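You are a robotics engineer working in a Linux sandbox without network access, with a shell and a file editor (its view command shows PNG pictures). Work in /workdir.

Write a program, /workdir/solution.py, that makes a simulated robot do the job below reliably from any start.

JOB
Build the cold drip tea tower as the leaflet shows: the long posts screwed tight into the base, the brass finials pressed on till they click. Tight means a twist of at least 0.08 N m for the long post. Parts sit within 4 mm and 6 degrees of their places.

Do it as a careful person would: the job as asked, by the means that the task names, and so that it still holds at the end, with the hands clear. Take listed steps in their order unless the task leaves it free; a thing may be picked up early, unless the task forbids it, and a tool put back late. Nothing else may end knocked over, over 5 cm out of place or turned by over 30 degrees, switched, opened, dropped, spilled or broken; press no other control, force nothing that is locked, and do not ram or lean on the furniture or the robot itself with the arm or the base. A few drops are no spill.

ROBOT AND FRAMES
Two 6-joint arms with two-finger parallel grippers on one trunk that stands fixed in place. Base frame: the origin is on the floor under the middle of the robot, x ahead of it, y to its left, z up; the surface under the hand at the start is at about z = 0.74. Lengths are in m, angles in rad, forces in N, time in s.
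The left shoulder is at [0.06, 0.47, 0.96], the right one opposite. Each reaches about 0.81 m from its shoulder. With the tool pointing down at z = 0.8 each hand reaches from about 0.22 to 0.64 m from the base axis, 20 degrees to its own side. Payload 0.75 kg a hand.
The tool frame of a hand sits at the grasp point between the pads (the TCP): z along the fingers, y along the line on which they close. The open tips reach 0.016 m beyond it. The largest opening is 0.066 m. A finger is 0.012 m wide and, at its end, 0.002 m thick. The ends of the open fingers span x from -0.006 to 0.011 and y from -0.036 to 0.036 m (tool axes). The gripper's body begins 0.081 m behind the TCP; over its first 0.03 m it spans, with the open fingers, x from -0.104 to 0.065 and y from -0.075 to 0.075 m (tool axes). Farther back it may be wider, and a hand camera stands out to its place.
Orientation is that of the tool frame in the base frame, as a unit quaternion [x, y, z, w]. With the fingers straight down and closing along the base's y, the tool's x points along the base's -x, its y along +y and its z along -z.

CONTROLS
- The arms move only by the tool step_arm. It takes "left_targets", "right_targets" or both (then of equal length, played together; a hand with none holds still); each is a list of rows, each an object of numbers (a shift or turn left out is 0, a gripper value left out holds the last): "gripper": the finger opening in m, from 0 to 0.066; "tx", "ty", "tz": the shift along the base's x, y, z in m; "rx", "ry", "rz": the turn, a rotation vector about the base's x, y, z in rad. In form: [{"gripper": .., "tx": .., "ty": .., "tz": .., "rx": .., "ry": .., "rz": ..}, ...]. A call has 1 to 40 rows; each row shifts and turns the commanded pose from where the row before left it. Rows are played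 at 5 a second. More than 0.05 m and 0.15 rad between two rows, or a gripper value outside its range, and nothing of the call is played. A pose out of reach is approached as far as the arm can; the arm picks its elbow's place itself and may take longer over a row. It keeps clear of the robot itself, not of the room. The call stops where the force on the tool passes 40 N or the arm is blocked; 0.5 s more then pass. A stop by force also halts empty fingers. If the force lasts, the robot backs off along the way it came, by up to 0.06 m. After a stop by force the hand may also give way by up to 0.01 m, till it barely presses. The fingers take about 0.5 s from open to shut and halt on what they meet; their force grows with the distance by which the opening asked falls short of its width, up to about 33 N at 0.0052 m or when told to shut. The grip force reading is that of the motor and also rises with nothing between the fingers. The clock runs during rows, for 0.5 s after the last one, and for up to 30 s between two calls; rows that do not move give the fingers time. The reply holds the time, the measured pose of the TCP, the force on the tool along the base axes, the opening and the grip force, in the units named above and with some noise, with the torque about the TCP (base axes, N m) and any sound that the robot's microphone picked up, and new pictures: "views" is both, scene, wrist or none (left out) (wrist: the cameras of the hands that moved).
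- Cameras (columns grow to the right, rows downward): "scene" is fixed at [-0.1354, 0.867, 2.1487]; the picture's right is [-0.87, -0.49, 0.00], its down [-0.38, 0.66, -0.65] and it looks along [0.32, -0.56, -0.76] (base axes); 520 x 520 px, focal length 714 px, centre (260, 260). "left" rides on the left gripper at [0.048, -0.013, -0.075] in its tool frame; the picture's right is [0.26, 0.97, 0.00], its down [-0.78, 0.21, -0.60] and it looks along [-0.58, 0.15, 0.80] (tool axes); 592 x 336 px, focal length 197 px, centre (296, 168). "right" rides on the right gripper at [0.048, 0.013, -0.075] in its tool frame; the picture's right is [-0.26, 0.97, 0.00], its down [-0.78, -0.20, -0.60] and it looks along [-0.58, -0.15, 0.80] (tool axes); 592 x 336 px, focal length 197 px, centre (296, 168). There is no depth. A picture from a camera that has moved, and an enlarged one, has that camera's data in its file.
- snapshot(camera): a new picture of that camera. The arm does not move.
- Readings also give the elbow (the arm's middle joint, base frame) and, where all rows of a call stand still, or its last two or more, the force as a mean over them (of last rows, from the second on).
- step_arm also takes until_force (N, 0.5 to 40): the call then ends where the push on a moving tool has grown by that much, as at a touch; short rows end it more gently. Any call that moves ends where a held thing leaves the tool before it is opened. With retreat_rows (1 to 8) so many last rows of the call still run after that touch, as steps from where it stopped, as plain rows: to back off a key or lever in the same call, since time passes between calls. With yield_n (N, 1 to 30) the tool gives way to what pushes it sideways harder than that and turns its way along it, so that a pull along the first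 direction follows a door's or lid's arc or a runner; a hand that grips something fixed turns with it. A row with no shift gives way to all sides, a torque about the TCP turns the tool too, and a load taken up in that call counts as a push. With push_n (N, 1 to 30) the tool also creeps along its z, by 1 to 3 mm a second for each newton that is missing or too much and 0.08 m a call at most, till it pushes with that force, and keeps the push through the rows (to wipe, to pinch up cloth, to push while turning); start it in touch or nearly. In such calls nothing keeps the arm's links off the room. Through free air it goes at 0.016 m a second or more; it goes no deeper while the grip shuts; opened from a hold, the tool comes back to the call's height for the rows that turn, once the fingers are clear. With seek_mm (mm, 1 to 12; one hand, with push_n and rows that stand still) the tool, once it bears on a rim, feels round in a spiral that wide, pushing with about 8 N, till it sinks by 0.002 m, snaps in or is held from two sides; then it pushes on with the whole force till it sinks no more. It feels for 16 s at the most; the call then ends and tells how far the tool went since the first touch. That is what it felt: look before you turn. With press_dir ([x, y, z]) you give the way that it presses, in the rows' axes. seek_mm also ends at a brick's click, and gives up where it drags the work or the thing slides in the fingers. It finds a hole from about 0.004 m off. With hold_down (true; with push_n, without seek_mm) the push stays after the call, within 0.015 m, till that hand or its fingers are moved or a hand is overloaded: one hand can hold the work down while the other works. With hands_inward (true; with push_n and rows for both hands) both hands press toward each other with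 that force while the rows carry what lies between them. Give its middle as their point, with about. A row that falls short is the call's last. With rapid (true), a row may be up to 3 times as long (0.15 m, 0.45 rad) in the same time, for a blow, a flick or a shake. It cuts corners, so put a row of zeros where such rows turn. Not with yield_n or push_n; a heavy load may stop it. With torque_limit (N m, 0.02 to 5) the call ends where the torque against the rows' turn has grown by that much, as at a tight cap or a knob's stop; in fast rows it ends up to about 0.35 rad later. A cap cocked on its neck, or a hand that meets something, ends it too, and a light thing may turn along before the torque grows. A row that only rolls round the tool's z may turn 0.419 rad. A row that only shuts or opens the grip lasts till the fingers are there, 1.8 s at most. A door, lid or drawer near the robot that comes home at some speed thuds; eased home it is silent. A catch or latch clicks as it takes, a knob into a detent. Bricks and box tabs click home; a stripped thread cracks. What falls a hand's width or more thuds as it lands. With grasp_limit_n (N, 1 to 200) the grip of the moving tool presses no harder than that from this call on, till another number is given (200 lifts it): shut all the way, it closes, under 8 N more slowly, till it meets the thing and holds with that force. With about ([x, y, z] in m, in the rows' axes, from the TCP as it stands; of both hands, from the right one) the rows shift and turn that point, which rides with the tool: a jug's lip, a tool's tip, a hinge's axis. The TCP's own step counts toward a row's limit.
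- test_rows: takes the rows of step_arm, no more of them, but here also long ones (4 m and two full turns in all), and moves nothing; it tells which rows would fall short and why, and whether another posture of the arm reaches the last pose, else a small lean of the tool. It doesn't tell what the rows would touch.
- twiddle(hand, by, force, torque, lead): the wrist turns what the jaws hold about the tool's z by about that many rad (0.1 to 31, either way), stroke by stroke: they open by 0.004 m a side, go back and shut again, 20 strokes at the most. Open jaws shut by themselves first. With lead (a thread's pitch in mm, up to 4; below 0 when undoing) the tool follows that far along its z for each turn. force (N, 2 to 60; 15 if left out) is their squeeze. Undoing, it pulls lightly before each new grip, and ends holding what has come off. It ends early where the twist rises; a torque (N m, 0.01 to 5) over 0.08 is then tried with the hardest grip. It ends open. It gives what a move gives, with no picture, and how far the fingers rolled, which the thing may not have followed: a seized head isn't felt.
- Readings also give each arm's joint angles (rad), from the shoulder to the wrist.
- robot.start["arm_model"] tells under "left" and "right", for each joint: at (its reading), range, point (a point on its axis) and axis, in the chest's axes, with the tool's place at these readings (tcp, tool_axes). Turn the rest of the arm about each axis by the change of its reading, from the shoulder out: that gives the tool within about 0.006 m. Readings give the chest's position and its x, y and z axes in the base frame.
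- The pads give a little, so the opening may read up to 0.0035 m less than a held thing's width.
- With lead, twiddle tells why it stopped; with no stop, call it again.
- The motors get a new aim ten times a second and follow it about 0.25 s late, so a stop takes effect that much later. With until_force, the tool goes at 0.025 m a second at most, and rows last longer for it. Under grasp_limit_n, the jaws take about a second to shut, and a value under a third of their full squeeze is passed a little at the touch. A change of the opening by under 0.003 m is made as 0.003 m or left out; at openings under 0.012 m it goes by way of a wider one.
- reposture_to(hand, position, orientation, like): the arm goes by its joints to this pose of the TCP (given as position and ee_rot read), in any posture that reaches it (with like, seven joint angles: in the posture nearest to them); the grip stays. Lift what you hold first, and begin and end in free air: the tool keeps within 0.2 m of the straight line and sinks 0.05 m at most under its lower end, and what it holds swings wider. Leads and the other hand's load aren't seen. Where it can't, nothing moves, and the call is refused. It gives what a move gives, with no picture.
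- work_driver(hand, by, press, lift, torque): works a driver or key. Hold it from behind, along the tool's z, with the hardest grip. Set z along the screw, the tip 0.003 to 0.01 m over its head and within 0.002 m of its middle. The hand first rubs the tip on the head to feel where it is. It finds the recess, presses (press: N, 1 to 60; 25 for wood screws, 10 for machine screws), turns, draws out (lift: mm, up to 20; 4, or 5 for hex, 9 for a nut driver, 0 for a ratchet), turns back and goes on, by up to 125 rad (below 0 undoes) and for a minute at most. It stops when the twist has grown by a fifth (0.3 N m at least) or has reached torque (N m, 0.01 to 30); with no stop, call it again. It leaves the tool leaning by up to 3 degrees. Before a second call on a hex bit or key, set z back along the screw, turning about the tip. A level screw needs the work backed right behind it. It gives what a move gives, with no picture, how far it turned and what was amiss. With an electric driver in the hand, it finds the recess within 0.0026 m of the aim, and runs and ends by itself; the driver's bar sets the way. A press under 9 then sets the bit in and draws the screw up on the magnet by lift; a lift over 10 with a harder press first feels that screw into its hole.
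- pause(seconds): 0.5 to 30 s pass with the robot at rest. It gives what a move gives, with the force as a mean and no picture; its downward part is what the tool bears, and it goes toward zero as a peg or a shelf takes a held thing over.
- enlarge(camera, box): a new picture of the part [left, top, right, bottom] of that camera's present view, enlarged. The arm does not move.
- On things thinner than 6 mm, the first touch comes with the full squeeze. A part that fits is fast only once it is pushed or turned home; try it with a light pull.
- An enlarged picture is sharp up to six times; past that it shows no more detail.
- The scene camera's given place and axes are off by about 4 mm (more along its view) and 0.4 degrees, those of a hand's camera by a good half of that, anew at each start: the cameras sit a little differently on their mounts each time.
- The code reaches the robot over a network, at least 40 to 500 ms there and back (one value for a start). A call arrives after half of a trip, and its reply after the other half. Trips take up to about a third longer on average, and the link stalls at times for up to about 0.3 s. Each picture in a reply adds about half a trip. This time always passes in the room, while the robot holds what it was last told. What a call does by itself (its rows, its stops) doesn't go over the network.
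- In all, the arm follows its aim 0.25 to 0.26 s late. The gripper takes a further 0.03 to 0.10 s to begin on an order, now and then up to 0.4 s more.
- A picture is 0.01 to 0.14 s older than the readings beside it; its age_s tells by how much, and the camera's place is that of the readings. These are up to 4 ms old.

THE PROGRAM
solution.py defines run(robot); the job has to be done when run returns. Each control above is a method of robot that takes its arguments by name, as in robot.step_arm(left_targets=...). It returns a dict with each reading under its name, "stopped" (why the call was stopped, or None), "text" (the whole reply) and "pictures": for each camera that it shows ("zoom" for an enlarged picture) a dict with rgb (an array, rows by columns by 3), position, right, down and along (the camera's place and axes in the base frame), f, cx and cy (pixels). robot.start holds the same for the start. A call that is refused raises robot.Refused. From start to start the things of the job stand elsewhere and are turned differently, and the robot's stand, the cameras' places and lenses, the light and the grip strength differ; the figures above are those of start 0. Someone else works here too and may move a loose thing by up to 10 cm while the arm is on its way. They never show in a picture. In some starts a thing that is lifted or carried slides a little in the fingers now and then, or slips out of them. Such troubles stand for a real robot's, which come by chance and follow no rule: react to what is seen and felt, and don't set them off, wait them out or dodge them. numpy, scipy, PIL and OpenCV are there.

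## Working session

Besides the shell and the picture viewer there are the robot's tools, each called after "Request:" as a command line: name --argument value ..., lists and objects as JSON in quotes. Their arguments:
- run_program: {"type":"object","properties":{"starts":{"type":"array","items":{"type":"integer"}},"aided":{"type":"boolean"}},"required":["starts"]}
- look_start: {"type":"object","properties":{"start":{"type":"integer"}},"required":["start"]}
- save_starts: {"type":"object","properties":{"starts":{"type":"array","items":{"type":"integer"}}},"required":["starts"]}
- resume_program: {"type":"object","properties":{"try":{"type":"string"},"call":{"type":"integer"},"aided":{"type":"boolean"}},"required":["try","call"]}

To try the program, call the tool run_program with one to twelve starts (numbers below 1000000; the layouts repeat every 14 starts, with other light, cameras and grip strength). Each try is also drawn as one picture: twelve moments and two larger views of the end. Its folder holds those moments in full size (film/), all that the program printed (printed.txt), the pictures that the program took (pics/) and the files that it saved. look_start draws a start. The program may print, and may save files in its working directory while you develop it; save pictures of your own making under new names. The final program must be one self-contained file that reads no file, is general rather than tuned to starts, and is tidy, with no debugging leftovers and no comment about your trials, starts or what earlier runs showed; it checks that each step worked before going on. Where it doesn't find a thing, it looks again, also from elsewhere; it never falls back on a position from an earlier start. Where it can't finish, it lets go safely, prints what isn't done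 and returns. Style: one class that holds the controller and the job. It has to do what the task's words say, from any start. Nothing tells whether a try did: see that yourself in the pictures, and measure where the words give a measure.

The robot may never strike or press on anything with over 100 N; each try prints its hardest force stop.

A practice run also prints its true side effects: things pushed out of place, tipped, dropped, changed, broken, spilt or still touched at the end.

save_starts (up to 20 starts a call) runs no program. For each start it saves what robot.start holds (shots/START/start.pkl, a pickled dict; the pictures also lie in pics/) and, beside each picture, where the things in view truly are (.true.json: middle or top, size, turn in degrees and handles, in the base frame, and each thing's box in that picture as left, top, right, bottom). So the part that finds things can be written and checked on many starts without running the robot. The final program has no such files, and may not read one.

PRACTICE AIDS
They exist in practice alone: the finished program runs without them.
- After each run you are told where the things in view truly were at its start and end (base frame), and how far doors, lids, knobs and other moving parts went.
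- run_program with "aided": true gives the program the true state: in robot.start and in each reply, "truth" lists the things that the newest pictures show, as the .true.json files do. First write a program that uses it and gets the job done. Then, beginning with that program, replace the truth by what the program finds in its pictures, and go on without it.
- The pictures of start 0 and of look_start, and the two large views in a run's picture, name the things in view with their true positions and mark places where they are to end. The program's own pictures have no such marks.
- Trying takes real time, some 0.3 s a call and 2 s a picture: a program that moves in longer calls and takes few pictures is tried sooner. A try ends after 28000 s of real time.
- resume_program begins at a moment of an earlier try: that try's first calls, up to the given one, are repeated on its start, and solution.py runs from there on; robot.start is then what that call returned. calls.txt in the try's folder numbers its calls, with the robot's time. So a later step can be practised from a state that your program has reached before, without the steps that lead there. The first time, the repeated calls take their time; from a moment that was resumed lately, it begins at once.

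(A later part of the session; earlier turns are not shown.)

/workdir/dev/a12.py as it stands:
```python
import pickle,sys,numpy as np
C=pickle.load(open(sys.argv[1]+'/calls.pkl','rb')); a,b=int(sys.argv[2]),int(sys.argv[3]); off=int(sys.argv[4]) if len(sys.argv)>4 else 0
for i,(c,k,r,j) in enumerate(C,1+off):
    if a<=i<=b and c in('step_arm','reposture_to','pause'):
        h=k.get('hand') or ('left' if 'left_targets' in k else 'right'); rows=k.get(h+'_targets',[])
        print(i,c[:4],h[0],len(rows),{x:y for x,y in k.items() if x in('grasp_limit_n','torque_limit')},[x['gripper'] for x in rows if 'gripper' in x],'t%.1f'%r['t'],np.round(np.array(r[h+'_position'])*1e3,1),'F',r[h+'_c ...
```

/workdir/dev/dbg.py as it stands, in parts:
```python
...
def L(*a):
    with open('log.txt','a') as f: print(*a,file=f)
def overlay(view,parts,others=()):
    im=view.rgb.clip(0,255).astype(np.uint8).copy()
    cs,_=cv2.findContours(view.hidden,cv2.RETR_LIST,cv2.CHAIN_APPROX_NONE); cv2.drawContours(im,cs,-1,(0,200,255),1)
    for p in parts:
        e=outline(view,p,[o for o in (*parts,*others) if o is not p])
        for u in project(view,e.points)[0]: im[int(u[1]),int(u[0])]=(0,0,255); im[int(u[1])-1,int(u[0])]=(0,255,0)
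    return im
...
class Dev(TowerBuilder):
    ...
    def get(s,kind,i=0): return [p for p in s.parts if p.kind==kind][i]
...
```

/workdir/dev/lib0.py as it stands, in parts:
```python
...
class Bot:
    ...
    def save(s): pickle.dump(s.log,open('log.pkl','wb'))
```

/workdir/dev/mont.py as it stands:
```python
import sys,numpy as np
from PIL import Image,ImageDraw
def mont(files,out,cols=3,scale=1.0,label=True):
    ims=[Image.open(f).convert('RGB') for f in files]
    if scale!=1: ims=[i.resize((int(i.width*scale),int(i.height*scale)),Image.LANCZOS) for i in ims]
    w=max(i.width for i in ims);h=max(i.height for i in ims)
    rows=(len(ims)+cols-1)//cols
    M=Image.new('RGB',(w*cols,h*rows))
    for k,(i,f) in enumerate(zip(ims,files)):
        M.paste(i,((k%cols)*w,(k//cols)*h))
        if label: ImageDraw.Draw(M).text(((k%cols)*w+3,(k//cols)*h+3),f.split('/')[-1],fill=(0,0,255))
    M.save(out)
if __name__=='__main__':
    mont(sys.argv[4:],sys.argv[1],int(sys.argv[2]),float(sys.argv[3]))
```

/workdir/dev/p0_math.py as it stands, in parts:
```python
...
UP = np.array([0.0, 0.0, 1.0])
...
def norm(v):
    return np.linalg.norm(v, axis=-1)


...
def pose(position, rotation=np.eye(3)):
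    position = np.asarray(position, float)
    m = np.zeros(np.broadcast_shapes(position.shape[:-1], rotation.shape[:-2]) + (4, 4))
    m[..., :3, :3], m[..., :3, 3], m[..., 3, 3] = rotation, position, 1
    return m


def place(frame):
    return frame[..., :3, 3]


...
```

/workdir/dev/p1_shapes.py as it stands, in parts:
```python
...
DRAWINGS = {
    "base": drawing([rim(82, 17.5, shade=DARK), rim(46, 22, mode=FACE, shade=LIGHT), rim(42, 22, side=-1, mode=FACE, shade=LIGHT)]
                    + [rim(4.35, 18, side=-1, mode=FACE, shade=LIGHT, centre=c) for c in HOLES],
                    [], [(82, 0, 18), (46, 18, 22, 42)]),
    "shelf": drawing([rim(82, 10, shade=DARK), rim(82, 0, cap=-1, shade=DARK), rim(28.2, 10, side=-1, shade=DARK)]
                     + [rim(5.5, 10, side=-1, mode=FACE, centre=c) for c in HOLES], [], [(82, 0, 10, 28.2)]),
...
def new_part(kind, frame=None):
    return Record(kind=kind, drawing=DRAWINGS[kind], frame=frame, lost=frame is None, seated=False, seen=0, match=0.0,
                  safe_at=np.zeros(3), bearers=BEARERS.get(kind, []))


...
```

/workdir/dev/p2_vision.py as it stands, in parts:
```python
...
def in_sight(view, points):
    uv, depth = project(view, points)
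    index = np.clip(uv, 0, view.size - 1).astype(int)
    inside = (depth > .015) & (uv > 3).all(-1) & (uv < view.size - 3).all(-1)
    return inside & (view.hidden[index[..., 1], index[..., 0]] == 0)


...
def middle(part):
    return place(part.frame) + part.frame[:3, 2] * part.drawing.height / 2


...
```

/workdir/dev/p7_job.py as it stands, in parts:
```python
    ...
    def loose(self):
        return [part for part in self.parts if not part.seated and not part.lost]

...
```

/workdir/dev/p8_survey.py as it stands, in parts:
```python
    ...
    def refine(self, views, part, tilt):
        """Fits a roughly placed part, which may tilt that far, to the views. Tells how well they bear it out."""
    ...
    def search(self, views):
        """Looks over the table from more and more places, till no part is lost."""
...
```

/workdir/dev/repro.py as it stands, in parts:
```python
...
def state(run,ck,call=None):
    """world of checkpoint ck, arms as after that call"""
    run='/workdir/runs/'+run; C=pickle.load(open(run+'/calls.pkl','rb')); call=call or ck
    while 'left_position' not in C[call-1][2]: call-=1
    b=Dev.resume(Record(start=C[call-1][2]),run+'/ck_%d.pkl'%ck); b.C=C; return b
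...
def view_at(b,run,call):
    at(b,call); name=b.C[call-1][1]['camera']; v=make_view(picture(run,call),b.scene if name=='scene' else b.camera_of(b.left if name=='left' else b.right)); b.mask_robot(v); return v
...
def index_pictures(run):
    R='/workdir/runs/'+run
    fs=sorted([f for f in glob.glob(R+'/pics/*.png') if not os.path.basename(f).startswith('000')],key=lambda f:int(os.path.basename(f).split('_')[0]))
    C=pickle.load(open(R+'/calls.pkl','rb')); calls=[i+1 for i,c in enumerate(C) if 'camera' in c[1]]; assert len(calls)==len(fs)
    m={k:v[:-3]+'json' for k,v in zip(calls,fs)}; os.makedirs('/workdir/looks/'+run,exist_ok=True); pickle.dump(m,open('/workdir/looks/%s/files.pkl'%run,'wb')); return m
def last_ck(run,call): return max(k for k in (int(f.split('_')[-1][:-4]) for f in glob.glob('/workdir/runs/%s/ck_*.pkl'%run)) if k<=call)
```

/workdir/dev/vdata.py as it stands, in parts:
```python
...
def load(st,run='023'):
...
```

```bash
cd /workdir; for s in 70 71 72 74 76 83; do echo "== $s"; grep "^!\|found\|LOST\|retrace" runs/032_start$s/log.txt | sed 's/np.float64//g; s/np.int64//g; s/the held thing left the tool.*/LEFT/; s/array//g' | cut -c1-190; done
```

```text
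== 70
!  search 63 t141 ['glass', 'globe', 'flask', 'lid', 'finial', 'finial', 'finial']
! inject {'short post': ((0), False)}
!  search 356 t778 ['globe']
   found globe (([ 347.3, -440.3,  816.2]), ([   0.,    0., 1000.])) 369 t830
! dropped short post False [ 467.6 -378.4  750.2] [([0.47, -0.38, 0.802], -91.0, 0, [0.75, 0.855])] [([0.47, -0.38, 0.802], -91.0, 0, [0.75, 0.855])]
!! SETBACK 637 t1303 short post injected drop
!  search 653 t1330 ['short post']
   found short post (([ 467. , -377.9,  801.7]), ([   0.,    0., 1000.])) 696 t1476
!! SETBACK 925 t1845 finial the finial is not where it was
!  search 942 t1880 ['finial']
   found finial (([315.9,  36.9, 762.1]), ([   0.,    0., 1000.])) 957 t1942
== 71
!  search 63 t149 ['glass', 'globe', 'flask', 'lid', 'finial', 'finial', 'finial']
! inject {'flask': (0, False), 'shelf': (0, True), 'glass': (0, False)}
! dropped flask False [ 318.6 -198.2  749.9] [([0.32, -0.199, 0.795], 7.0, 0, [0.75, 0.84])] [([0.32, -0.199, 0.795], 7.0, 0, [0.75, 0.84])]
!! SETBACK 589 t1209 flask injected drop
!  search 605 t1238 ['globe', 'flask']
   found globe (([ 348.1, -341.5,  816.3]), ([   0.,    0., 1000.])) 628 t1317
   found flask (([ 319.1, -200.3,  794.3]), ([   0.,    0., 1000.])) 628 t1317
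!! SETBACK 632 t1325 flask the flask is not where it was
!  search 643 t1339 ['flask']
   found flask (([ 385.2, -256.4,  794.5]), ([   0.,    0., 1000.])) 657 t1394
! dropped shelf True [519.4 314.3 761.5] [([0.519, 0.303, 0.767], -90.0, 0, [0.762, 0.772])] [([0.519, 0.303, 0.767], -90.0, 0, [0.762, 0.772])]
!! SETBACK 714 t1498 shelf injected drop
!  search 730 t1528 ['shelf']
   found shelf (([518.6, 302.4, 766.2]), ([  -2.4,    0.7, 1000. ])) 739 t1561
! dropped glass False [ 483.3 -367.7  749.7] [([0.486, -0.367, 0.786], -18.0, 0, [0.75, 0.822])] [([0.486, -0.367, 0.786], -18.0, 0, [0.75, 0.822])]
!! SETBACK 793 t1665 glass injected drop
!  search 808 t1692 ['glass']
   found glass (([ 484.2, -368.3,  785.3]), ([   0.,    0., 1000.])) 819 t1734
!  search 870 t1830 ['globe']
   found globe (([ 348. , -341.2,  816.4]), ([   0.,    0., 1000.])) 883 t1890
!! SETBACK 1039 t2194 finial the left arm was stopped in row 7 (left hand): LEFT
!  search 1054 t2220 ['finial']
   found finial (([462.9, 181.1, 761.3]), ([996. , -59.7,  67.2])) 1071 t2296
== 72
!  search 63 t146 ['glass', 'globe', 'flask', 'lid', 'finial', 'finial', 'finial']
! inject {'finial': ((1), False)}
!  refused 466 reposture_to was refused: it found no way there; nothing moved
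!  refused 472 reposture_to was refused: it found no way there; nothing moved
!  refused 478 reposture_to was refused: it found no way there; nothing moved
!  refused 484 reposture_to was refused: it found no way there; nothing moved
!  refused 490 reposture_to was refused: it found no way there; nothing moved
!  refused 496 reposture_to was refused: it found no way there; nothing moved
!  refused 502 reposture_to was refused: it found no way there; nothing moved
!  refused 507 reposture_to was refused: it found no way there; nothing moved
!  refused 512 reposture_to was refused: it found no way there; nothing moved
!  refused 517 reposture_to was refused: it found no way there; nothing moved
!  refused 522 reposture_to was refused: it found no way there; nothing moved
!  refused 528 reposture_to was refused: it found no way there; nothing moved
!  refused 533 reposture_to was refused: it found no way there; nothing moved
!  refused 539 reposture_to was refused: it found no way there; nothing moved
!! SETBACK 947 t1678 shelf the left arm was stopped in row 2 (left hand): LEFT
!  search 964 t1707 ['shelf']
   LOST shelf (([389.4, 216.9, 779.3]), ([   4.4,   -3.6, 1000. ])) 1107 t2268
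!! SETBACK 1107 t2268 shelf no shelf is to be found
!  search 1121 t2323 ['shelf']
   found shelf (([396.1, 213.6, 769.3]), ([ 64.7,  49.6, 996.7])) 1132 t2365
!! SETBACK 1137 t2385 shelf the shelf is not where it was
!  search 1151 t2404 ['shelf']
   found shelf (([395.6, 212.3, 766.4]), ([   0. ,   -0.7, 1000. ])) 1164 t2452
! dropped finial False [509.5 148.2 749.3] [([0.511, 0.147, 0.763], -175.0, 0, [0.75, 0.776])] [([0.511, 0.147, 0.763], -175.0, 0, [0.75, 0.776])]
!! SETBACK 1261 t2602 finial injected drop
!  search 1277 t2631 ['finial']
   found finial (([511.8, 148.9, 761.6]), ([   0.,    0., 1000.])) 1293 t2696
== 74
!  search 64 t141 ['glass', 'globe', 'flask', 'lid', 'finial', 'finial', 'finial']
!  search 184 t513 ['finial']
   found finial (([ 649.2, -342.8,  763.1]), ([   0.,    0., 1000.])) 187 t522
! inject {'long post': ((0), True), 'flask': (0, False), 'lid': (0, True)}
! dropped long post True [ 611.6 -310.8  756.4] [([0.517, -0.281, 0.76], 79.0, 90, [0.749, 0.77])] [([0.517, -0.281, 0.76], 79.0, 90, [0.749, 0.77])]
!! SETBACK 204 t569 long post injected drop
!  search 217 t585 ['long post']
   found long post (([ 513. , -280.1,  760.2]), ([-979.2,  203. ,    2.6])) 274 t780
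! dropped flask False [ 332. -141.  750.] [([0.334, -0.142, 0.795], 161.0, 0, [0.75, 0.84])] [([0.334, -0.142, 0.795], 161.0, 0, [0.75, 0.84])]
!! SETBACK 735 t1643 flask injected drop
!  search 751 t1671 ['flask']
   found flask (([ 331.3, -142.6,  795.6]), ([   0.,    0., 1000.])) 766 t1728
   retrace [('base', 118, (0.68)), ('long post', 0, 0.0), ('long post', 188, (0.8)), ('long post', 227, (0.78))] [-1.5  0.   0. ]
   retrace [('base', 118, (0.68)), ('long post', 0, 0.0), ('long post', 188, (0.8)), ('long post', 227, (0.78))] [-1.5  0.   0. ]
!! SETBACK 811 t1802 shelf the right arm was stopped in row 5 (right hand): LEFT
!  search 827 t1829 ['shelf']
   found shelf (([398.5, 127.6, 759.7]), ([  -0.2,    0.1, 1000. ])) 845 t1902
!! SETBACK 1190 t2479 globe the globe is not where it was
!  search 1204 t2501 ['globe']
   found globe (([ 324.7, -466.4,  812.6]), ([   0.,    0., 1000.])) 1213 t2545
! dropped lid True [535.3  77.1 749.6] [([0.533, 0.069, 0.765], -56.0, 0, [0.75, 0.781])] [([0.533, 0.069, 0.765], -56.0, 0, [0.75, 0.781])]
!! SETBACK 1265 t2629 lid injected drop
!  search 1280 t2655 ['lid']
   found lid (([529.5,  68.3, 762.4]), ([   0.,    0., 1000.])) 1293 t2717
== 76
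!  search 63 t149 ['glass', 'globe', 'flask', 'lid', 'finial', 'finial', 'finial']
! inject {'long post': ((2), True), 'flask': (0, False), 'glass': (0, False), 'lid': (0, False)}
! dropped long post True [ 565.3 -138.9  756.5] [([0.558, -0.131, 0.846], 89.0, 0, [0.767, 0.925])] [([0.558, -0.131, 0.846], 89.0, 0, [0.767, 0.925])]
!! SETBACK 440 t902 long post injected drop
!  search 458 t935 ['long post']
   found long post (([ 575.3, -235.4,  760. ]), ([   5.6, -999.9,  -11.1])) 508 t1122
!! SETBACK 508 t1122 long post no way is found to bring the long post to its place
!  search 522 t1153 ['long post']
   found long post (([ 574.4, -237.2,  761.8]), ([  18.1, -999.4,  -30.7])) 546 t1239
!! SETBACK 546 t1239 long post no way is found to bring the long post to its place
!  search 557 t1258 ['long post']
   found long post (([ 462.9, -160.3,  760. ]), ([-944.8, -327.7,   -4.1])) 568 t1308
! dropped flask False [ 298.5 -154.7  749.8] [([0.297, -0.157, 0.795], -58.0, 0, [0.75, 0.84])] [([0.297, -0.157, 0.795], -58.0, 0, [0.75, 0.84])]
!! SETBACK 727 t1668 flask injected drop
!  search 743 t1698 ['globe', 'flask']
   found globe (([ 286.8, -415.2,  802.2]), ([   0.,    0., 1000.])) 764 t1788
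   found flask (([ 297. , -157.9,  794.4]), ([   0.,    0., 1000.])) 764 t1788
!! SETBACK 768 t1798 flask the flask is not where it was
!  search 779 t1813 ['flask']
   found flask (([ 360.1, -224.5,  794.2]), ([   0.,    0., 1000.])) 796 t1879
! dropped glass False [ 480.  -358.1  750. ] [([0.475, -0.36, 0.786], 92.0, 0, [0.75, 0.822])] [([0.475, -0.36, 0.786], 92.0, 0, [0.75, 0.822])]
!! SETBACK 891 t2056 glass injected drop
!  search 907 t2084 ['glass']
   found glass (([ 476.4, -360. ,  785.5]), ([   0.,    0., 1000.])) 918 t2136
! dropped lid False [512.  175.5 749.8] [([0.514, 0.173, 0.765], 131.0, 0, [0.75, 0.781])] [([0.514, 0.173, 0.765], 131.0, 0, [0.75, 0.781])]
!! SETBACK 1300 t2756 lid injected drop
!  search 1316 t2788 ['lid']
   found lid (([513.6, 173.8, 765.3]), ([   0.,    0., 1000.])) 1332 t2858
== 83
!  search 63 t152 ['glass', 'globe', 'flask', 'lid', 'finial', 'finial', 'finial']
! inject {'long post': ((2), True), 'short post': ((1), False), 'finial': ((2), False)}
! dropped long post True [ 555.4 -284.6  757.3] [([0.559, -0.27, 0.846], 89.0, 0, [0.766, 0.925])] [([0.559, -0.27, 0.846], 89.0, 0, [0.767, 0.925])]
!! SETBACK 460 t1006 long post injected drop
!  search 478 t1040 ['long post']
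   found long post (([ 548.6, -273.2,  833.3]), ([   0.,    0., 1000.])) 489 t1094
!! SETBACK 633 t1406 flask the right arm was stopped in row 5 (right hand): LEFT
!  search 649 t1437 ['flask']
   found flask (([ 280.7, -179.4,  795.1]), ([   0.,    0., 1000.])) 664 t1492
! dropped short post False [ 460.7 -284.   750.5] [([0.469, -0.28, 0.802], -91.0, 0, [0.75, 0.855])] [([0.469, -0.28, 0.802], -91.0, 0, [0.75, 0.855])]
!! SETBACK 843 t1823 short post injected drop
!  search 858 t1852 ['short post']
   found short post (([ 460.2, -284.5,  802.1]), ([   0.,    0., 1000.])) 867 t1899
! dropped finial False [612.3 177.3 749.3] [([0.618, 0.184, 0.763], -7.0, 0, [0.75, 0.776])] [([0.618, 0.184, 0.763], -7.0, 0, [0.75, 0.776])]
!! SETBACK 1042 t2219 finial injected drop
!  search 1058 t2250 ['finial']
   found finial (([613. , 177.9, 760. ]), ([   0.,    0., 1000.])) 1074 t2320
```

```bash
cd /workdir; for s in 73 77 79 80; do echo "== $s"; grep "^!\|found\|LOST\|retrace" runs/032_start$s/log.txt | sed 's/np.float64//g; s/np.int64//g; s/the held thing left the tool.*/LEFT/; s/array//g' | cut -c1-190 | head -24; done; python3 - <<'E'
exec(open('/workdir/dev/repro.py').read())
for s in (70,71,72,73,74,76,77,79,80,83): index_pictures('032_start%d'%s)
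E
```

```text
== 73
!  search 63 t155 ['glass', 'globe', 'flask', 'lid', 'finial', 'finial', 'finial']
! inject {'glass': (0, False), 'short post': ((0), False), 'finial': ((1), False), 'globe': (0, False)}
   retrace [('base', 20, (0.9)), ('long post', 32, (0.97)), ('long post', 173, (0.82)), ('long post', 15, (1.0))] [1.5 4.  0. ]
! dropped glass False [ 583.5 -386.2  751.3] [([0.579, -0.388, 0.786], 34.0, 0, [0.75, 0.822])] [([0.579, -0.388, 0.786], 34.0, 0, [0.75, 0.822])]
!! SETBACK 753 t1527 glass injected drop
!  search 769 t1556 ['glass']
   found glass (([ 580.7, -389.2,  785.6]), ([   0.,    0., 1000.])) 780 t1606
! dropped short post False [ 520.7 -279.7  750.6] [([0.461, -0.3, 0.76], 87.0, 90, [0.749, 0.77])] [([0.461, -0.3, 0.76], 87.0, 90, [0.749, 0.77])]
!! SETBACK 834 t1721 short post injected drop
!  search 849 t1750 ['short post', 'globe']
   found short post (([ 440.1, -292.1,  760. ]), ([-998.7,   48.9,   10.7])) 901 t1933
   found globe (([ 387.8, -179.9,  793.7]), ([-584.4,  466. ,  664.3])) 901 t1933
!! SETBACK 972 t2074 short post no way is found to bring the short post to its place
!  search 989 t2110 ['short post']
   found short post (([ 462. , -299.1,  760.8]), ([-998.6,   52.1,    1.9])) 1000 t2162
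!! SETBACK 1071 t2277 short post the short post does not go in
! dropped finial False [442.7 328.2 749.1] [([0.445, 0.327, 0.763], 6.0, 0, [0.75, 0.776])] [([0.445, 0.327, 0.763], 6.0, 0, [0.75, 0.776])]
!! SETBACK 1191 t2486 finial injected drop
!  search 1207 t2516 ['finial']
   found finial (([446.3, 326.3, 760.3]), ([   0.,    0., 1000.])) 1218 t2562
! dropped globe False [ 424.6 -209.3  751.9] [([0.387, -0.179, 0.793], -155.0, 48, [0.704, 0.882])] [([0.387, -0.179, 0.793], -155.0, 48, [0.704, 0.882])]
!! SETBACK 1321 t2722 globe injected drop
!  search 1337 t2752 ['globe']
   found globe (([732.8, -16.6, 783. ]), ([776.7, -31.9, 629.1])) 1451 t3183
== 77
!  search 63 t151 ['glass', 'globe', 'flask', 'lid', 'finial', 'finial', 'finial']
!! SETBACK 68 t197 long post the lid is not where it was
!  search 82 t220 ['lid']
   found lid (([624.3,  84.9, 767.2]), ([   0.,    0., 1000.])) 98 t280
! inject {'short post': ((0), True), 'finial': ((1), False), 'lid': (0, True)}
! dropped short post True [523.  -87.  750.2] [([0.516, -0.07, 0.802], -93.0, 0, [0.75, 0.855])] [([0.516, -0.07, 0.802], -93.0, 0, [0.75, 0.855])]
!! SETBACK 862 t1658 short post injected drop
!  search 879 t1692 ['short post']
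   found short post (([518.9, -67. , 802.1]), ([   0.,    0., 1000.])) 894 t1758
! dropped finial False [553.5 223.9 748.4] [([0.554, 0.219, 0.763], -157.0, 0, [0.75, 0.776])] [([0.554, 0.219, 0.763], -157.0, 0, [0.75, 0.776])]
!! SETBACK 1107 t2144 finial injected drop
!  search 1122 t2173 ['finial']
   found finial (([553.7, 222.6, 761.6]), ([   0.,    0., 1000.])) 1135 t2226
! dropped lid True [624.3  84.9 751.7] [([0.612, 0.099, 0.765], -93.0, 0, [0.75, 0.781])] [([0.612, 0.099, 0.765], -93.0, 0, [0.75, 0.781])]
!! SETBACK 1283 t2483 lid injected drop
!  search 1299 t2516 ['lid']
   LOST lid (([615.8,  90. , 863.2]), ([ 11.3, -11. , 999.9])) 1458 t3176
!! SETBACK 1458 t3176 lid no lid is to be found
!  search 1472 t3205 ['lid']
   LOST lid (([615.8,  90. , 863.2]), ([ 11.3, -11. , 999.9])) 1611 t3759
!! SETBACK 1611 t3759 lid no lid is to be found
!  search 1624 t3810 ['lid']
   LOST lid (([615.8,  90. , 863.2]), ([ 11.3, -11. , 999.9])) 1786 t4462
!! SETBACK 1786 t4462 lid no lid is to be found
== 79
!  search 63 t143 ['glass', 'globe', 'flask', 'lid', 'finial', 'finial', 'finial']
! inject {'long post': ((2), True), 'globe': (0, True), 'lid': (0, False)}
! dropped long post True [616.  -93.7 756.7] [([0.666, 0.003, 0.759], -45.0, 90, [0.747, 0.771])] [([0.666, 0.003, 0.759], -45.0, 90, [0.747, 0.771])]
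!! SETBACK 441 t885 long post injected drop
!  search 458 t916 ['long post']
   found long post (([666.8,  -1. , 759.9]), ([706.4, 707.8,  -8.1])) 475 t986
!! SETBACK 475 t986 long post no way is found to bring the long post to its place
!  search 489 t1016 ['long post']
   found long post (([657.8, -10.4, 763. ]), ([-708. , -706.2,    5. ])) 503 t1075
!! SETBACK 503 t1075 long post no way is found to bring the long post to its place
!  search 518 t1108 ['long post']
   found long post (([ 632.6, -142.8,  811.7]), ([   5.7, 1000. ,   -1.4])) 542 t1198
== 80
!  search 64 t143 ['glass', 'globe', 'flask', 'lid', 'finial', 'finial', 'finial']
!  search 75 t186 ['shelf']
   found shelf (([518. , 216.6, 765.9]), ([   0.2,    1.9, 1000. ])) 88 t226
! inject {'glass': (0, True), 'finial': ((0), True)}
! dropped glass True [ 534.8 -489.4  750.8] [([0.532, -0.482, 0.786], 83.0, 0, [0.75, 0.822])] [([0.532, -0.482, 0.786], 83.0, 0, [0.75, 0.822])]
!! SETBACK 569 t1185 glass injected drop
!  search 584 t1209 ['glass']
   found glass (([ 532.9, -480.3,  787.4]), ([   0.,    0., 1000.])) 595 t1255
!! SETBACK 769 t1529 shelf the left arm was stopped in row 4 (left hand): LEFT
!  search 785 t1558 ['shelf']
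   LOST shelf (([ 428.5,  -90.9, 1029.1]), ([  -2.6,   -7.4, 1000. ])) 899 t2055
!! SETBACK 899 t2055 shelf no shelf is to be found
!  search 912 t2105 ['shelf']
   LOST shelf (([ 428.5,  -90.9, 1029.1]), ([  -2.6,   -7.4, 1000. ])) 1056 t2691
!! SETBACK 1056 t2691 shelf no shelf is to be found
!  search 1069 t2741 ['shelf']
   LOST shelf (([ 428.5,  -90.9, 1029.1]), ([  -2.6,   -7.4, 1000. ])) 1213 t3327
!! SETBACK 1213 t3327 shelf no shelf is to be found
!  search 1226 t3377 ['shelf']
   LOST shelf (([ 428.5,  -90.9, 1029.1]), ([  -2.6,   -7.4, 1000. ])) 1341 t3881
!! SETBACK 1341 t3881 shelf no shelf is to be found
!  search 1355 t3933 ['shelf', 'finial']
   LOST shelf (([ 428.5,  -90.9, 1029.1]), ([  -2.6,   -7.4, 1000. ])) 1504 t4542
   found finial (([385.6, 264.2, 761.8]), ([   0.,    0., 1000.])) 1504 t4542
```

```bash
cd /workdir; for s in 70 71 72 73 74 76 77 79 80 83; do echo -n "$s: "; grep CKPT runs/032_start$s/log.txt | awk '{for(i=1;i<=NF;i++) if($i=="cpu") printf "%s/%s ", $(i+1), $(i+3)}' | awk '{print $1, $4, $8, $(NF-1), $NF}'; done; for s in 48 64 67; do echo -n "$s: "; grep CKPT runs/029_start$s/log.txt | awk '{for(i=1;i<=NF;i++) if($i=="cpu") printf "%s/%s ", $(i+1), $(i+3)}' | awk '{print $1, $4, $8, $(NF-1), $NF}'; done
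cat > dev/a15.py <<'E'
import re,glob,collections
import numpy as np
D=collections.defaultdict(list)
for f in sorted(glob.glob('/workdir/runs/02[789]_start*/log.txt')+glob.glob('/workdir/runs/032_start*/log.txt')):
    st=f.split('/')[-2]; kind=None
    for l in open(f):
        m=re.match(r'== plan .* : (\w+( post)?) .*final',l)
        if m: kind=m.group(1); continue
        if l.startswith(('== plan','!! SET')): kind=None
        m=re.match(r'\s+\d+ t\d+ (\w+( post)?) \d+ [\d.]+ \[(.*?)\].*w([\d.]+)',l)
        if m and kind==m.group(1) and abs(float(m.group(4))-{'long post':18,'short post':18,'shelf':53.5,'flask':43,'glass':53,'globe':47,'finial':22,'lid':18}[kind])<5:
            v=[float(x) for x in m.group(3).split()]
            if len(v)==6: D[kind].append((v[2],np.hypot(v[3],v[4]),st[2:3]+':'+st.split('start')[1])); kind=None
for k,v in D.items():
    z=np.array([x[0] for x in v]); med=np.median(z); print(k,len(z),'median %.1f mad %.1f'%(med,np.median(abs(z-med))),[(x[2],round(x[0]-med),round(x[1])) for x in v if abs(x[0]-med)>6.5 or x[1]>70])
E
python3 dev/a15.py
```

```text
70: 35/228 135/2304 256/2946 364/3828 369/3890
71: 31/224 94/2590 312/3740 426/4459 431/4538
72: 32/208 88/2772 125/3143 742/5419 746/5474
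73: 32/219 87/2861 307/3998 447/5022 1744/7805
74: 204/720 399/2945 518/3670 633/4356 692/4619
76: 30/221 307/2996 487/3955 555/4494 595/4774
77: 29/216 105/2848 219/3504 310/4235 3581/10947
79: 82/443   107/1253 119/1818
80: 32/197 115/2220 172/2651 186/2820 3999/10332
83: 119/491 224/2820 293/3388 454/4385 459/4447
48: 32/164 84/1390 113/1608 152/1958 155/2001
64: 33/168 85/1620 114/1819 152/2192 156/2241
67: 182/504 300/2068 325/2247 442/2778 445/2817
long post 99 median -30.5 mad 1.3 [('7:33', 10, 69), ('2:71', 18, 17), ('2:74', 10, 26), ('2:83', -10, 7)]
flask 31 median -166.0 mad 3.8 [('7:30', 7, 9), ('8:44', 10, 12), ('2:72', 8, 18), ('2:76', 11, 3), ('2:83', 8, 1)]
shelf 62 median -24.9 mad 1.9 [('8:52', -7, 25), ('9:61', 7, 15), ('2:74', -13, 10), ('2:80', -7, 19), ('2:83', -7, 5)]
glass 31 median -26.3 mad 1.3 [('7:33', 8, 28)]
short post 94 median -23.6 mad 1.9 [('8:52', -7, 17), ('8:53', 14, 5), ('2:73', -14, 16), ('2:74', 20, 38)]
finial 83 median -25.9 mad 1.8 [('7:41', 3, 77), ('8:52', 8, 3), ('9:56', 7, 39), ('9:59', 0, 75), ('9:67', 7, 4), ('2:70', 7, 6)]
globe 23 median -41.6 mad 2.7 [('8:51', -8, 17)]
lid 22 median -25.4 mad 2.2 [('7:33', -10, 13), ('9:67', 10, 20), ('2:74', -8, 12)]
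```

```bash
cd /workdir; for a in "72 943 948" "74 806 812" "80 756 770" "83 629 634" "71 1035 1040"; do set -- $a; echo "-- $1"; python3 dev/a12.py runs/032_start$1 $2 $3 | cut -c1-140; done; grep -B8 "SETBACK 769" runs/032_start80/log.txt | cut -c1-150
```

```text
-- 72
943 step l 5 {} [] t1672.5 [327.1 216.9 783.7] F [-2.1, 0.9, 1.5] T [-0.01, 0.07, 0.0] w 0.0661 0.1 
944 step l 2 {} [] t1673.6 [327.7 217.4 784.7] F [-1.4, -0.4, -1.5] T [0.02, -0.09, 0.03] w 0.0661 0.1 
945 step l 2 {} [] t1674.8 [328.8 218.5 786.9] F [1.1, -1.3, -1.8] T [0.04, 0.0, -0.01] w 0.0661 0.2 
946 step l 1 {'grasp_limit_n': 200} [0.0] t1676.5 [327.9 218.5 787.8] F [1.8, -0.6, 0.2] T [-0.05, -0.05, -0.01] w 0.0516 28.3 
947 step l 8 {} [] t1677.7 [326.  218.9 798.4] F [0.5, 0.2, -1.4] T [0.01, -0.04, 0.0] w 0.0 21.1 stopped in row 2 (left hand): the held thi
948 repo l 0 {} [] t1678.8 [325.7 219.3 798.1] F [-0.9, 0.5, -0.7] T [-0.01, 0.01, 0.0] w 0.0 21.4 
-- 74
806 step r 4 {} [] t1795.5 [346.8  92.8 811.7] F [-1.7, -2.9, 1.4] T [-0.05, 0.0, 0.05] w 0.0659 0.1 
808 step r 5 {} [] t1797.5 [346.1 103.  801.1] F [-2.1, -4.0, 1.1] T [-0.02, -0.02, 0.02] w 0.0659 0.2 
809 step r 5 {} [] t1799.1 [346.2 112.1 792.4] F [-2.4, -3.5, 0.9] T [-0.02, 0.03, 0.05] w 0.0659 0.0 
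810 step r 1 {'grasp_limit_n': 200} [0.0] t1800.7 [346.4 113.5 793.8] F [-0.7, -1.8, 1.4] T [-0.09, -0.01, -0.02] w 0.0526 23.8 
811 step r 8 {} [] t1802.3 [346.4 114.9 822. ] F [0.0, -0.2, -1.4] T [-0.01, -0.08, -0.01] w 0.0 18.8 stopped in row 5 (right hand): the hel
812 repo l 0 {} [] t1803.3 [ 250.1  509.  1137.4] F [0.4, 0.4, 0.0] T [0.01, -0.03, -0.02] w 0.0659 0.0 
-- 80
756 step l 2 {} [] t1500.4 [468.2 217.6 787.4] F [-1.8, 0.7, -0.8] T [0.02, -0.01, 0.03] w 0.0661 0.1 
757 step l 2 {} [] t1501.4 [469.1 215.9 788.8] F [-1.9, 1.6, 1.2] T [-0.03, 0.01, -0.05] w 0.0661 0.0 
758 step l 1 {'grasp_limit_n': 200} [0.0] t1503.0 [469.7 215.1 789.7] F [-2.2, 0.8, -0.6] T [0.04, 0.07, 0.0] w 0.0518 33.4 
759 step l 8 {} [] t1505.3 [468.9 214.9 835.1] F [2.7, -1.0, -2.4] T [0.0, 0.09, 0.01] w 0.0518 32.6 
760 step r 22 {} [] t1510.3 [ 252.2 -508.6 1135.4] F [1.1, 0.0, 2.0] T [-0.03, -0.07, 0.04] w 0.0353 0.1 
761 repo r 0 {} [] t1511.2 [ 252.9 -510.  1135.5] F [0.2, -0.5, 0.5] T [0.01, 0.05, 0.04] w 0.0353 0.0 
762 step l 26 {} [] t1517.6 [ 379.9  -91.  1058.1] F [-2.9, 4.4, -2.4] T [0.0, 0.1, -0.03] w 0.0518 33.1 
763 repo l 0 {} [] t1518.5 [ 380.7  -91.7 1063.7] F [-3.2, 4.7, -3.7] T [-0.04, 0.02, 0.0] w 0.0518 32.7 
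764 step r 22 {} [] t1523.7 [ 309.4 -156.8 1049.2] F [-0.2, 0.0, 2.0] T [-0.02, 0.03, -0.01] w 0.0353 0.0 
765 repo r 0 {} [] t1524.6 [ 309.6 -157.1 1049. ] F [0.0, 1.3, -1.1] T [0.01, 0.03, -0.03] w 0.0353 0.1 
766 step r 1 {} [0.066] t1525.7 [ 309.8 -156.5 1050.8] F [0.2, 0.1, 0.0] T [-0.07, 0.0, -0.02] w 0.0661 0.0 
769 step l 4 {} [] t1529.1 [ 376.7  -87.3 1051.3] F [0.3, 1.1, 0.6] T [0.01, -0.04, -0.01] w 0.0 25.7 stopped in row 4 (left hand): the held
770 repo l 0 {} [] t1530.3 [ 376.5  -87.2 1051.3] F [-1.4, 0.9, -0.8] T [-0.02, -0.05, 0.03] w 0.0 25.4 
-- 83
630 step r 5 {} [] t1400.5 [ 278.1 -175.9  850.7] F [-0.7, -1.1, 1.0] T [-0.04, 0.03, 0.0] w 0.0597 0.0 
631 step r 5 {} [] t1402.4 [ 281.7 -178.7  837.9] F [0.0, -0.8, 0.4] T [-0.02, -0.01, 0.04] w 0.0597 0.1 
632 step r 1 {'grasp_limit_n': 20} [0.0] t1404.3 [ 282.  -178.8  837.5] F [-1.5, -0.5, 4.8] T [-0.06, 0.05, -0.01] w 0.046 16.3 
633 step r 8 {} [] t1406.1 [ 282.3 -174.2  872.2] F [0.8, 0.2, -1.6] T [0.01, -0.04, -0.01] w 0.0285 0.0 stopped in row 5 (right hand): the 
634 repo l 0 {} [] t1407.3 [453.9  67.8 824.5] F [1.6, -0.6, 0.2] T [-0.01, 0.04, -0.01] w 0.0351 0.1 
-- 71
1035 step l 5 {} [] t2188.0 [455.6 211.5 784.6] F [-1.7, 0.9, 1.7] T [-0.02, 0.01, -0.01] w 0.0367 0.1 
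1036 step l 4 {} [] t2189.6 [453.8 204.2 775.2] F [-2.3, 1.3, 1.3] T [0.0, 0.05, 0.02] w 0.0367 0.0 
1037 step l 2 {} [] t2190.8 [455.1 203.2 774.7] F [-1.8, 1.3, 2.0] T [-0.01, 0.04, -0.03] w 0.0367 0.0 
1038 step l 1 {'grasp_limit_n': 200} [0.0] t2191.9 [455.3 202.8 774.4] F [-2.9, 1.5, 1.8] T [0.0, -0.01, 0.05] w 0.0215 25.5 
1039 step l 8 {} [] t2194.5 [456.8 201.8 816.7] F [0.1, -0.6, 0.9] T [0.07, 0.01, 0.03] w 0.0 19.8 stopped in row 7 (left hand): the held th
1040 repo l 0 {} [] t2195.6 [456.6 202.3 816.2] F [-0.1, -0.4, -1.9] T [-0.02, 0.01, -0.03] w 0.0 19.7 
   truth  base [([0.431, -0.093, 0.761], -91.0, 0, [0.75, 0.772])] est mid [430.4 -90.8 761. ] z0 750.0 lean [-0.4 -0. ]
CKPT 744 short post True cpu 186 wall 2820 mem 323 t 1477.7
== plan shelf : shelf [518.  216.5 760.9] left cost 1.9 tilt 0.80>0.80 cpu 2.0 t1478 final
   749 t1492 shelf 142 0.86 [ 1.8 -2.7  1.7 -4.3  1.  -5.9] F [ 0.4  1.  -1. ] w35.3
   753 t1496 shelf 123 0.80 [ 0.3  0.5 -0.1 -0.4  1.1  1.4] F [ 0.7  0.9 -0.9] w35.3
   757 t1501 shelf 123 0.80 [  0.    1.3  -0.7 -10.3   6.2   0.9] F [-1.9  1.6  1.2] w66.1
   768 t1526 shelf 202 0.69 [ -3.4   7.7 -30.3  -3.8  11.8  70.5] F [-3.1  2.3 -2.4] w51.7
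  [769 step_arm] stopped in row 4 (left hand): the held thing left the tool; the commanded pose is now the measured one ['stopped in row 4 (left hand)
!! SETBACK 769 t1529 shelf the left arm was stopped in row 4 (left hand): the held thing left the tool; the commanded pose is now the measured one
```

```bash
cd /workdir; cat > dev/a16.py <<'E'
import re,glob,pickle
import numpy as np
rows=[]
for f in sorted(glob.glob('/workdir/runs/02[789]_start*/log.txt')+glob.glob('/workdir/runs/03[2-9]_start*/log.txt')):
    st=f.split('/')[-2]; L=open(f).read().split('\n')
    try: C=pickle.load(open(f[:-7]+'calls.pkl','rb'))
    except Exception: continue
    for i,l in enumerate(L):
        m=re.match(r'== plan shelf : shelf \[(.*?)\] (\w+) cost ([\d.]+) tilt ([\d.]+)',l)
        if not m: continue
        blk=[]
        for x in L[i+1:]:
            if x.startswith(('== plan','CKPT')): break
            blk.append(x)
        n=int(re.match(r'\s+(\d+)',blk[0]).group(1)) if re.match(r'\s+(\d+)',blk[0]) else None
        if n is None: continue
        k=[j for j in range(n,min(n+14,len(C))) if C[j][1].get('grasp_limit_n')==200]
        if not k: continue
        r=C[k[0]][2]; a=m.group(2); fate='LEFT' if any('left the tool' in x for x in blk) else 'inj' if any('injected' in x for x in blk) else ''
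        last=[x for x in blk[:3] if 'shelf' in x][-1]; e=[float(v) for v in re.search(r'\[(.*?)\]',last).group(1).split()]
        first=[float(v) for v in re.search(r'\[(.*?)\]',blk[3]).group(1).split()] if len(blk)>3 and re.match(r'\s+\d+ t\d+ shelf',blk[3]) else None
        rows.append((float(m.group(4)),st,a[0],round(r[a+'_position'][2]*1e3),round(r[a+'_width']*1e3,1),r[a+'_finger_force'],'dz %.1f'%e[2],first and (first[2],round(np.hypot(first[3],first[4]))),fate))
for r in sorted(rows,key=lambda r:r[0]): print(*r)
E
python3 dev/a16.py
```

```text
0.0 029_start61 l 774 52.9 32.7 dz 0.1 None LEFT
0.0 029_start61 l 774 53.3 33.0 dz -0.2 (-18.2, 15) 
0.08 028_start53 l 778 53.4 32.8 dz -0.5 (-24.4, 0) 
0.08 029_start63 l 775 53.4 30.4 dz -0.0 (-20.9, 66) 
0.08 029_start67 l 778 53.2 33.1 dz -0.1 (-25.6, 5) 
0.08 032_start71 l 776 53.2 24.5 dz 0.4 (-23.0, 3) 
0.16 027_start33 l 776 53.3 25.9 dz -0.0 (-24.5, 6) 
0.16 027_start35 l 776 53.1 32.8 dz -0.7 (-26.2, 3) 
0.16 027_start37 l 772 53.4 29.0 dz 1.2 (-22.5, 2) 
0.16 028_start43 l 775 52.7 32.8 dz 0.4 (-22.9, 7) 
0.16 029_start61 l 776 53.3 33.3 dz -1.3 None LEFT
0.16 029_start61 l 776 53.3 32.8 dz -0.3 None LEFT
0.16 029_start64 l 775 53.3 25.9 dz -0.5 (-23.1, 4) 
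0.16 032_start71 l 776 53.0 25.2 dz 0.5 None inj
0.16 032_start77 l 775 53.3 25.8 dz 1.0 (-25.2, 9) 
0.16 032_start83 l 773 53.0 27.0 dz 0.2 (-26.4, 9) 
0.24 027_start41 l 774 54.3 24.1 dz 0.9 (-21.3, 14) 
0.24 028_start48 l 775 53.1 33.3 dz -0.7 (-23.8, 12) 
0.24 028_start51 l 776 53.4 31.9 dz 1.1 (-24.3, 3) 
0.24 028_start54 l 778 53.2 26.9 dz -0.4 (-25.4, 63) 
0.24 029_start48 l 775 53.1 32.6 dz 0.2 (-23.3, 11) 
0.24 029_start63 l 776 53.8 29.5 dz 2.3 None LEFT
0.24 032_start76 l 775 53.0 26.2 dz -0.2 (-24.5, 5) 
0.32 027_start28 r 783 52.7 32.9 dz -1.9 (-28.8, 14) 
0.32 027_start35 l 777 54.3 32.4 dz 0.1 (-27.7, 9) 
0.32 029_start63 l 774 53.6 29.7 dz -0.1 (-22.4, 9) 
0.32 029_start64 l 780 53.3 26.4 dz -2.5 (-23.3, 11) 
0.32 032_start77 l 776 53.2 26.0 dz 0.1 (-22.5, 4) 
0.4 027_start30 l 778 53.0 33.4 dz -0.1 (-21.3, 9) 
0.4 027_start33 l 778 53.3 25.5 dz -0.9 (-28.8, 6) 
0.4 027_start37 l 772 53.1 28.8 dz 1.3 (-26.1, 7) 
0.4 027_start41 l 775 53.8 23.6 dz -0.7 (-27.8, 2) 
0.4 028_start43 l 778 53.7 33.2 dz -1.7 (-27.5, 5) 
0.4 028_start44 l 773 53.2 32.9 dz 0.0 (-20.8, 9) 
0.4 028_start48 l 774 53.8 32.3 dz 0.6 (-26.5, 2) 
0.4 028_start51 l 774 53.1 31.6 dz 0.8 (-24.1, 5) 
0.4 028_start52 r 772 53.2 32.9 dz 0.7 (-32.1, 25) 
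0.4 028_start53 l 780 53.8 32.9 dz 0.4 (-27.8, 25) 
0.4 028_start54 l 778 53.2 26.9 dz -2.8 (-25.2, 11) 
0.4 029_start48 l 776 53.8 32.7 dz -0.5 (-27.8, 8) 
0.4 029_start56 r 783 53.2 28.0 dz 0.4 (-29.8, 18) 
0.4 029_start59 l 778 53.2 32.4 dz -0.8 (-23.6, 5) 
0.4 029_start61 l 777 53.3 32.9 dz 0.1 (-24.2, 3) 
0.4 029_start66 r 773 53.3 31.2 dz 0.3 (-28.5, 2) 
0.4 029_start67 l 781 53.8 32.9 dz 0.5 (-31.3, 3) 
0.4 032_start70 r 784 53.2 23.1 dz 0.4 (-29.9, 11) 
0.4 032_start71 l 778 54.0 25.3 dz -0.5 (-26.4, 6) 
0.4 032_start72 l 772 53.4 28.1 dz 0.2 (-24.4, 5) 
0.4 032_start73 l 778 53.3 32.9 dz 0.5 (-24.0, 4) 
0.4 032_start76 l 774 53.8 26.6 dz -0.2 (-26.3, 1) 
0.4 032_start80 r 772 53.3 32.9 dz 0.7 (-31.8, 19) 
0.4 032_start83 l 773 53.8 26.7 dz 0.4 (-32.0, 5) 
0.56 032_start72 l 774 53.4 28.2 dz -0.0 (-26.7, 6) 
0.64 027_start30 l 774 53.8 33.1 dz 0.5 (-24.1, 6) 
0.72 027_start28 l 787 53.0 32.8 dz -1.9 (-24.7, 6) 
0.8 028_start44 l 782 52.8 32.9 dz 2.1 (-20.7, 17) 
0.8 028_start46 r 795 52.0 31.7 dz -0.2 (-29.3, 12) 
0.8 028_start52 l 787 53.2 33.1 dz -0.4 (-24.4, 7) 
0.8 029_start56 l 791 52.4 28.1 dz 0.5 (-24.0, 8) 
0.8 029_start59 l 784 52.8 32.3 dz 1.6 (-21.7, 9) 
0.8 029_start66 l 788 53.3 30.7 dz -1.0 (-23.9, 10) 
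0.8 032_start70 l 792 52.8 23.6 dz -0.3 (-26.0, 4) 
0.8 032_start72 l 788 51.6 28.3 dz -2.6 None LEFT
0.8 032_start73 l 784 52.5 32.6 dz 2.3 (-23.0, 10) 
0.8 032_start74 r 794 52.6 23.8 dz 0.6 None LEFT
0.8 032_start74 l 785 53.0 24.2 dz 1.1 (-25.6, 20) 
0.8 032_start74 r 790 53.0 23.7 dz -0.0 (-38.4, 10) 
0.8 032_start80 l 790 51.8 33.4 dz -0.7 (-30.3, 12) LEFT
0.88 028_start46 l 786 52.7 31.9 dz 0.1 (-29.3, 19) 
```

```bash
cd /workdir; cat > dev/t_r7.py <<'E'
exec(open('/workdir/dev/repro.py').read())
run,c0,c1,kind=sys.argv[1],int(sys.argv[2]),int(sys.argv[3]),sys.argv[4]; true=np.array(eval(sys.argv[5]))
b=state(run,last_ck(run,c0),c0); part=min([p for p in b.loose() if p.kind==kind],key=lambda p:norm(middle(p)-true)); part.lost=True
print('last',middle(part)*1e3)
m=pickle.load(open('/workdir/looks/%s/files.pkl'%run,'rb'))
for k in sorted(m):
    if c0<k<=c1:
        v=view_at(b,run,k); p=new_part(kind,pose(true-DRAWINGS[kind].height/2*UP)); 
        box=b.C[k-1][1].get('box'); d=norm(place(v.camera.frame)-true)
        centre=place(v.camera.frame)+v.camera.frame[:3,:3]@np.r_[(v.size/2-v.centre)/v.f,1]*1; ray=centre-place(v.camera.frame); hit=place(v.camera.frame)+ray*(.76-v.camera.frame[2,3])/ray[2]
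        t=b.refine([v],p,0) if in_sight(v,true) else -1
        print(k,v.camera.name,'zoom' if box else 'whole','at',hit[:2]*1e3,'dist %.2f trust %.2f seen %d'%(d,t,p.seen),(middle(p)-true)*1e3)
        if t>=0: Image.fromarray(overlay(v,[p])).save('/tmp/r7_%d.png'%k)
E
rm -f /tmp/r7_*; python3 dev/t_r7.py 032_start77 1299 1350 lid "[.612,.099,.7655]"; python3 dev/mont.py /tmp/m.png 4 0.7 $(ls /tmp/r7_*.png | head -8); rm -f /tmp/r7_*;  python3 dev/t_r7.py 032_start72 964 1010 shelf "[.395,.213,.767]";  python3 dev/mont.py /tmp/m2.png 4 0.7 $(ls -tr /tmp/r7_*.png | head -8)
```

```text
last [624.3  84.9 767.2]
1302 left whole at [720.9 180.7] dist 0.24 trust 0.65 seen 61 [-0.9  2.5  0. ]
1305 right whole at [688.8 -37. ] dist 0.32 trust 0.69 seen 60 [-1.   5.5 -0. ]
1306 scene zoom at [613.  103.7] dist 1.28 trust 0.00 seen 0 [0. 0. 0.]
1307 left zoom at [612.5  99.8] dist 0.24 trust 0.59 seen 60 [-1.7  2.2  0. ]
1310 left zoom at [615.5  94.3] dist 0.20 trust 0.33 seen 78 [-4.5  8.9  0. ]
1311 left zoom at [615.5  94.3] dist 0.20 trust 0.38 seen 78 [-4.5  8.4  0. ]
1312 scene zoom at [519.9 176.5] dist 1.28 trust -1.00 seen 0 [0. 0. 0.]
1315 left zoom at [510.3 163.6] dist 0.26 trust -1.00 seen 0 [0. 0. 0.]
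1318 left zoom at [556.9 163.1] dist 0.31 trust -1.00 seen 0 [0. 0. 0.]
1322 left zoom at [511.4 135.9] dist 0.29 trust -1.00 seen 0 [0. 0. 0.]
1323 scene zoom at [754.5  95. ] dist 1.28 trust -1.00 seen 0 [0. 0. 0.]
1326 left zoom at [755.6  89.8] dist 0.23 trust -1.00 seen 0 [0. 0. 0.]
1327 left zoom at [755.6  89.8] dist 0.23 trust -1.00 seen 0 [0. 0. 0.]
1330 left zoom at [759.2  73.4] dist 0.23 trust -1.00 seen 0 [0. 0. 0.]
1333 left whole at [703.7  86.1] dist 0.28 trust 0.64 seen 68 [-0.6  3.   0. ]
1334 right whole at [692.9 -38.4] dist 0.32 trust 0.70 seen 60 [-1.1  5.3  0. ]
1335 scene zoom at [787.   -7.9] dist 1.28 trust -1.00 seen 0 [0. 0. 0.]
1338 right zoom at [789.2  -6.4] dist 0.28 trust -1.00 seen 0 [0. 0. 0.]
1339 right zoom at [789.2  -6.4] dist 0.28 trust -1.00 seen 0 [0. 0. 0.]
1342 right zoom at [799.   -5.2] dist 0.20 trust -1.00 seen 0 [0. 0. 0.]
1343 scene zoom at [790.6   0.1] dist 1.28 trust -1.00 seen 0 [0. 0. 0.]
1346 left zoom at [790.    1.2] dist 0.25 trust -1.00 seen 0 [0. 0. 0.]
1347 left zoom at [790.    1.2] dist 0.25 trust -1.00 seen 0 [0. 0. 0.]
1348 left zoom at [790.    1.2] dist 0.25 trust -1.00 seen 0 [0. 0. 0.]
1349 scene zoom at [615.1 -74.6] dist 1.28 trust -1.00 seen 0 [0. 0. 0.]
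last [389.8 215.3 766.5]
967 left whole at [308.6 287.8] dist 0.27 trust 0.84 seen 138 [-0.1  0.3 -0.1]
968 scene zoom at [397.  214.6] dist 0.82 trust -1.00 seen 0 [0. 0. 0.]
969 left zoom at [393.9 218. ] dist 0.27 trust 0.84 seen 146 [-1.4 -0.2 -0. ]
972 left zoom at [466.1 224. ] dist 0.20 trust 0.84 seen 127 [ 1.6  1.3 -0. ]
975 left zoom at [413.2 167. ] dist 0.21 trust 0.70 seen 109 [ 2.3 -0.9  0.1]
976 scene zoom at [294.8 134.7] dist 0.82 trust 0.59 seen 43 [ 0.7 -0.2 -0. ]
979 left zoom at [330.8 180.7] dist 0.26 trust 0.79 seen 125 [ 1.  -0.3  0.3]
982 left zoom at [363.7 201.2] dist 0.32 trust 0.85 seen 130 [ 1.4  1.  -0.2]
985 left zoom at [293.2 100. ] dist 0.24 trust -1.00 seen 0 [0. 0. 0.]
986 scene zoom at [295.4 298.3] dist 0.82 trust -1.00 seen 0 [0. 0. 0.]
989 left zoom at [286.6 335.3] dist 0.35 trust 0.73 seen 70 [ 1.8 -1.1  0. ]
992 left zoom at [356.4 361.8] dist 0.38 trust -1.00 seen 0 [0. 0. 0.]
995 left zoom at [341.6 501.9] dist 0.23 trust -1.00 seen 0 [0. 0. 0.]
998 left whole at [410.2 262.2] dist 0.27 trust 0.79 seen 132 [1.2 2.1 0. ]
999 scene zoom at [294.6 -50.4] dist 0.82 trust -1.00 seen 0 [0. 0. 0.]
1002 left zoom at [329.4  47.1] dist 0.34 trust -1.00 seen 0 [0. 0. 0.]
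1005 left zoom at [459.5  85.5] dist 0.37 trust -1.00 seen 0 [0. 0. 0.]
1008 left zoom at [310.9 -74.1] dist 0.21 trust -1.00 seen 0 [0. 0. 0.]
```

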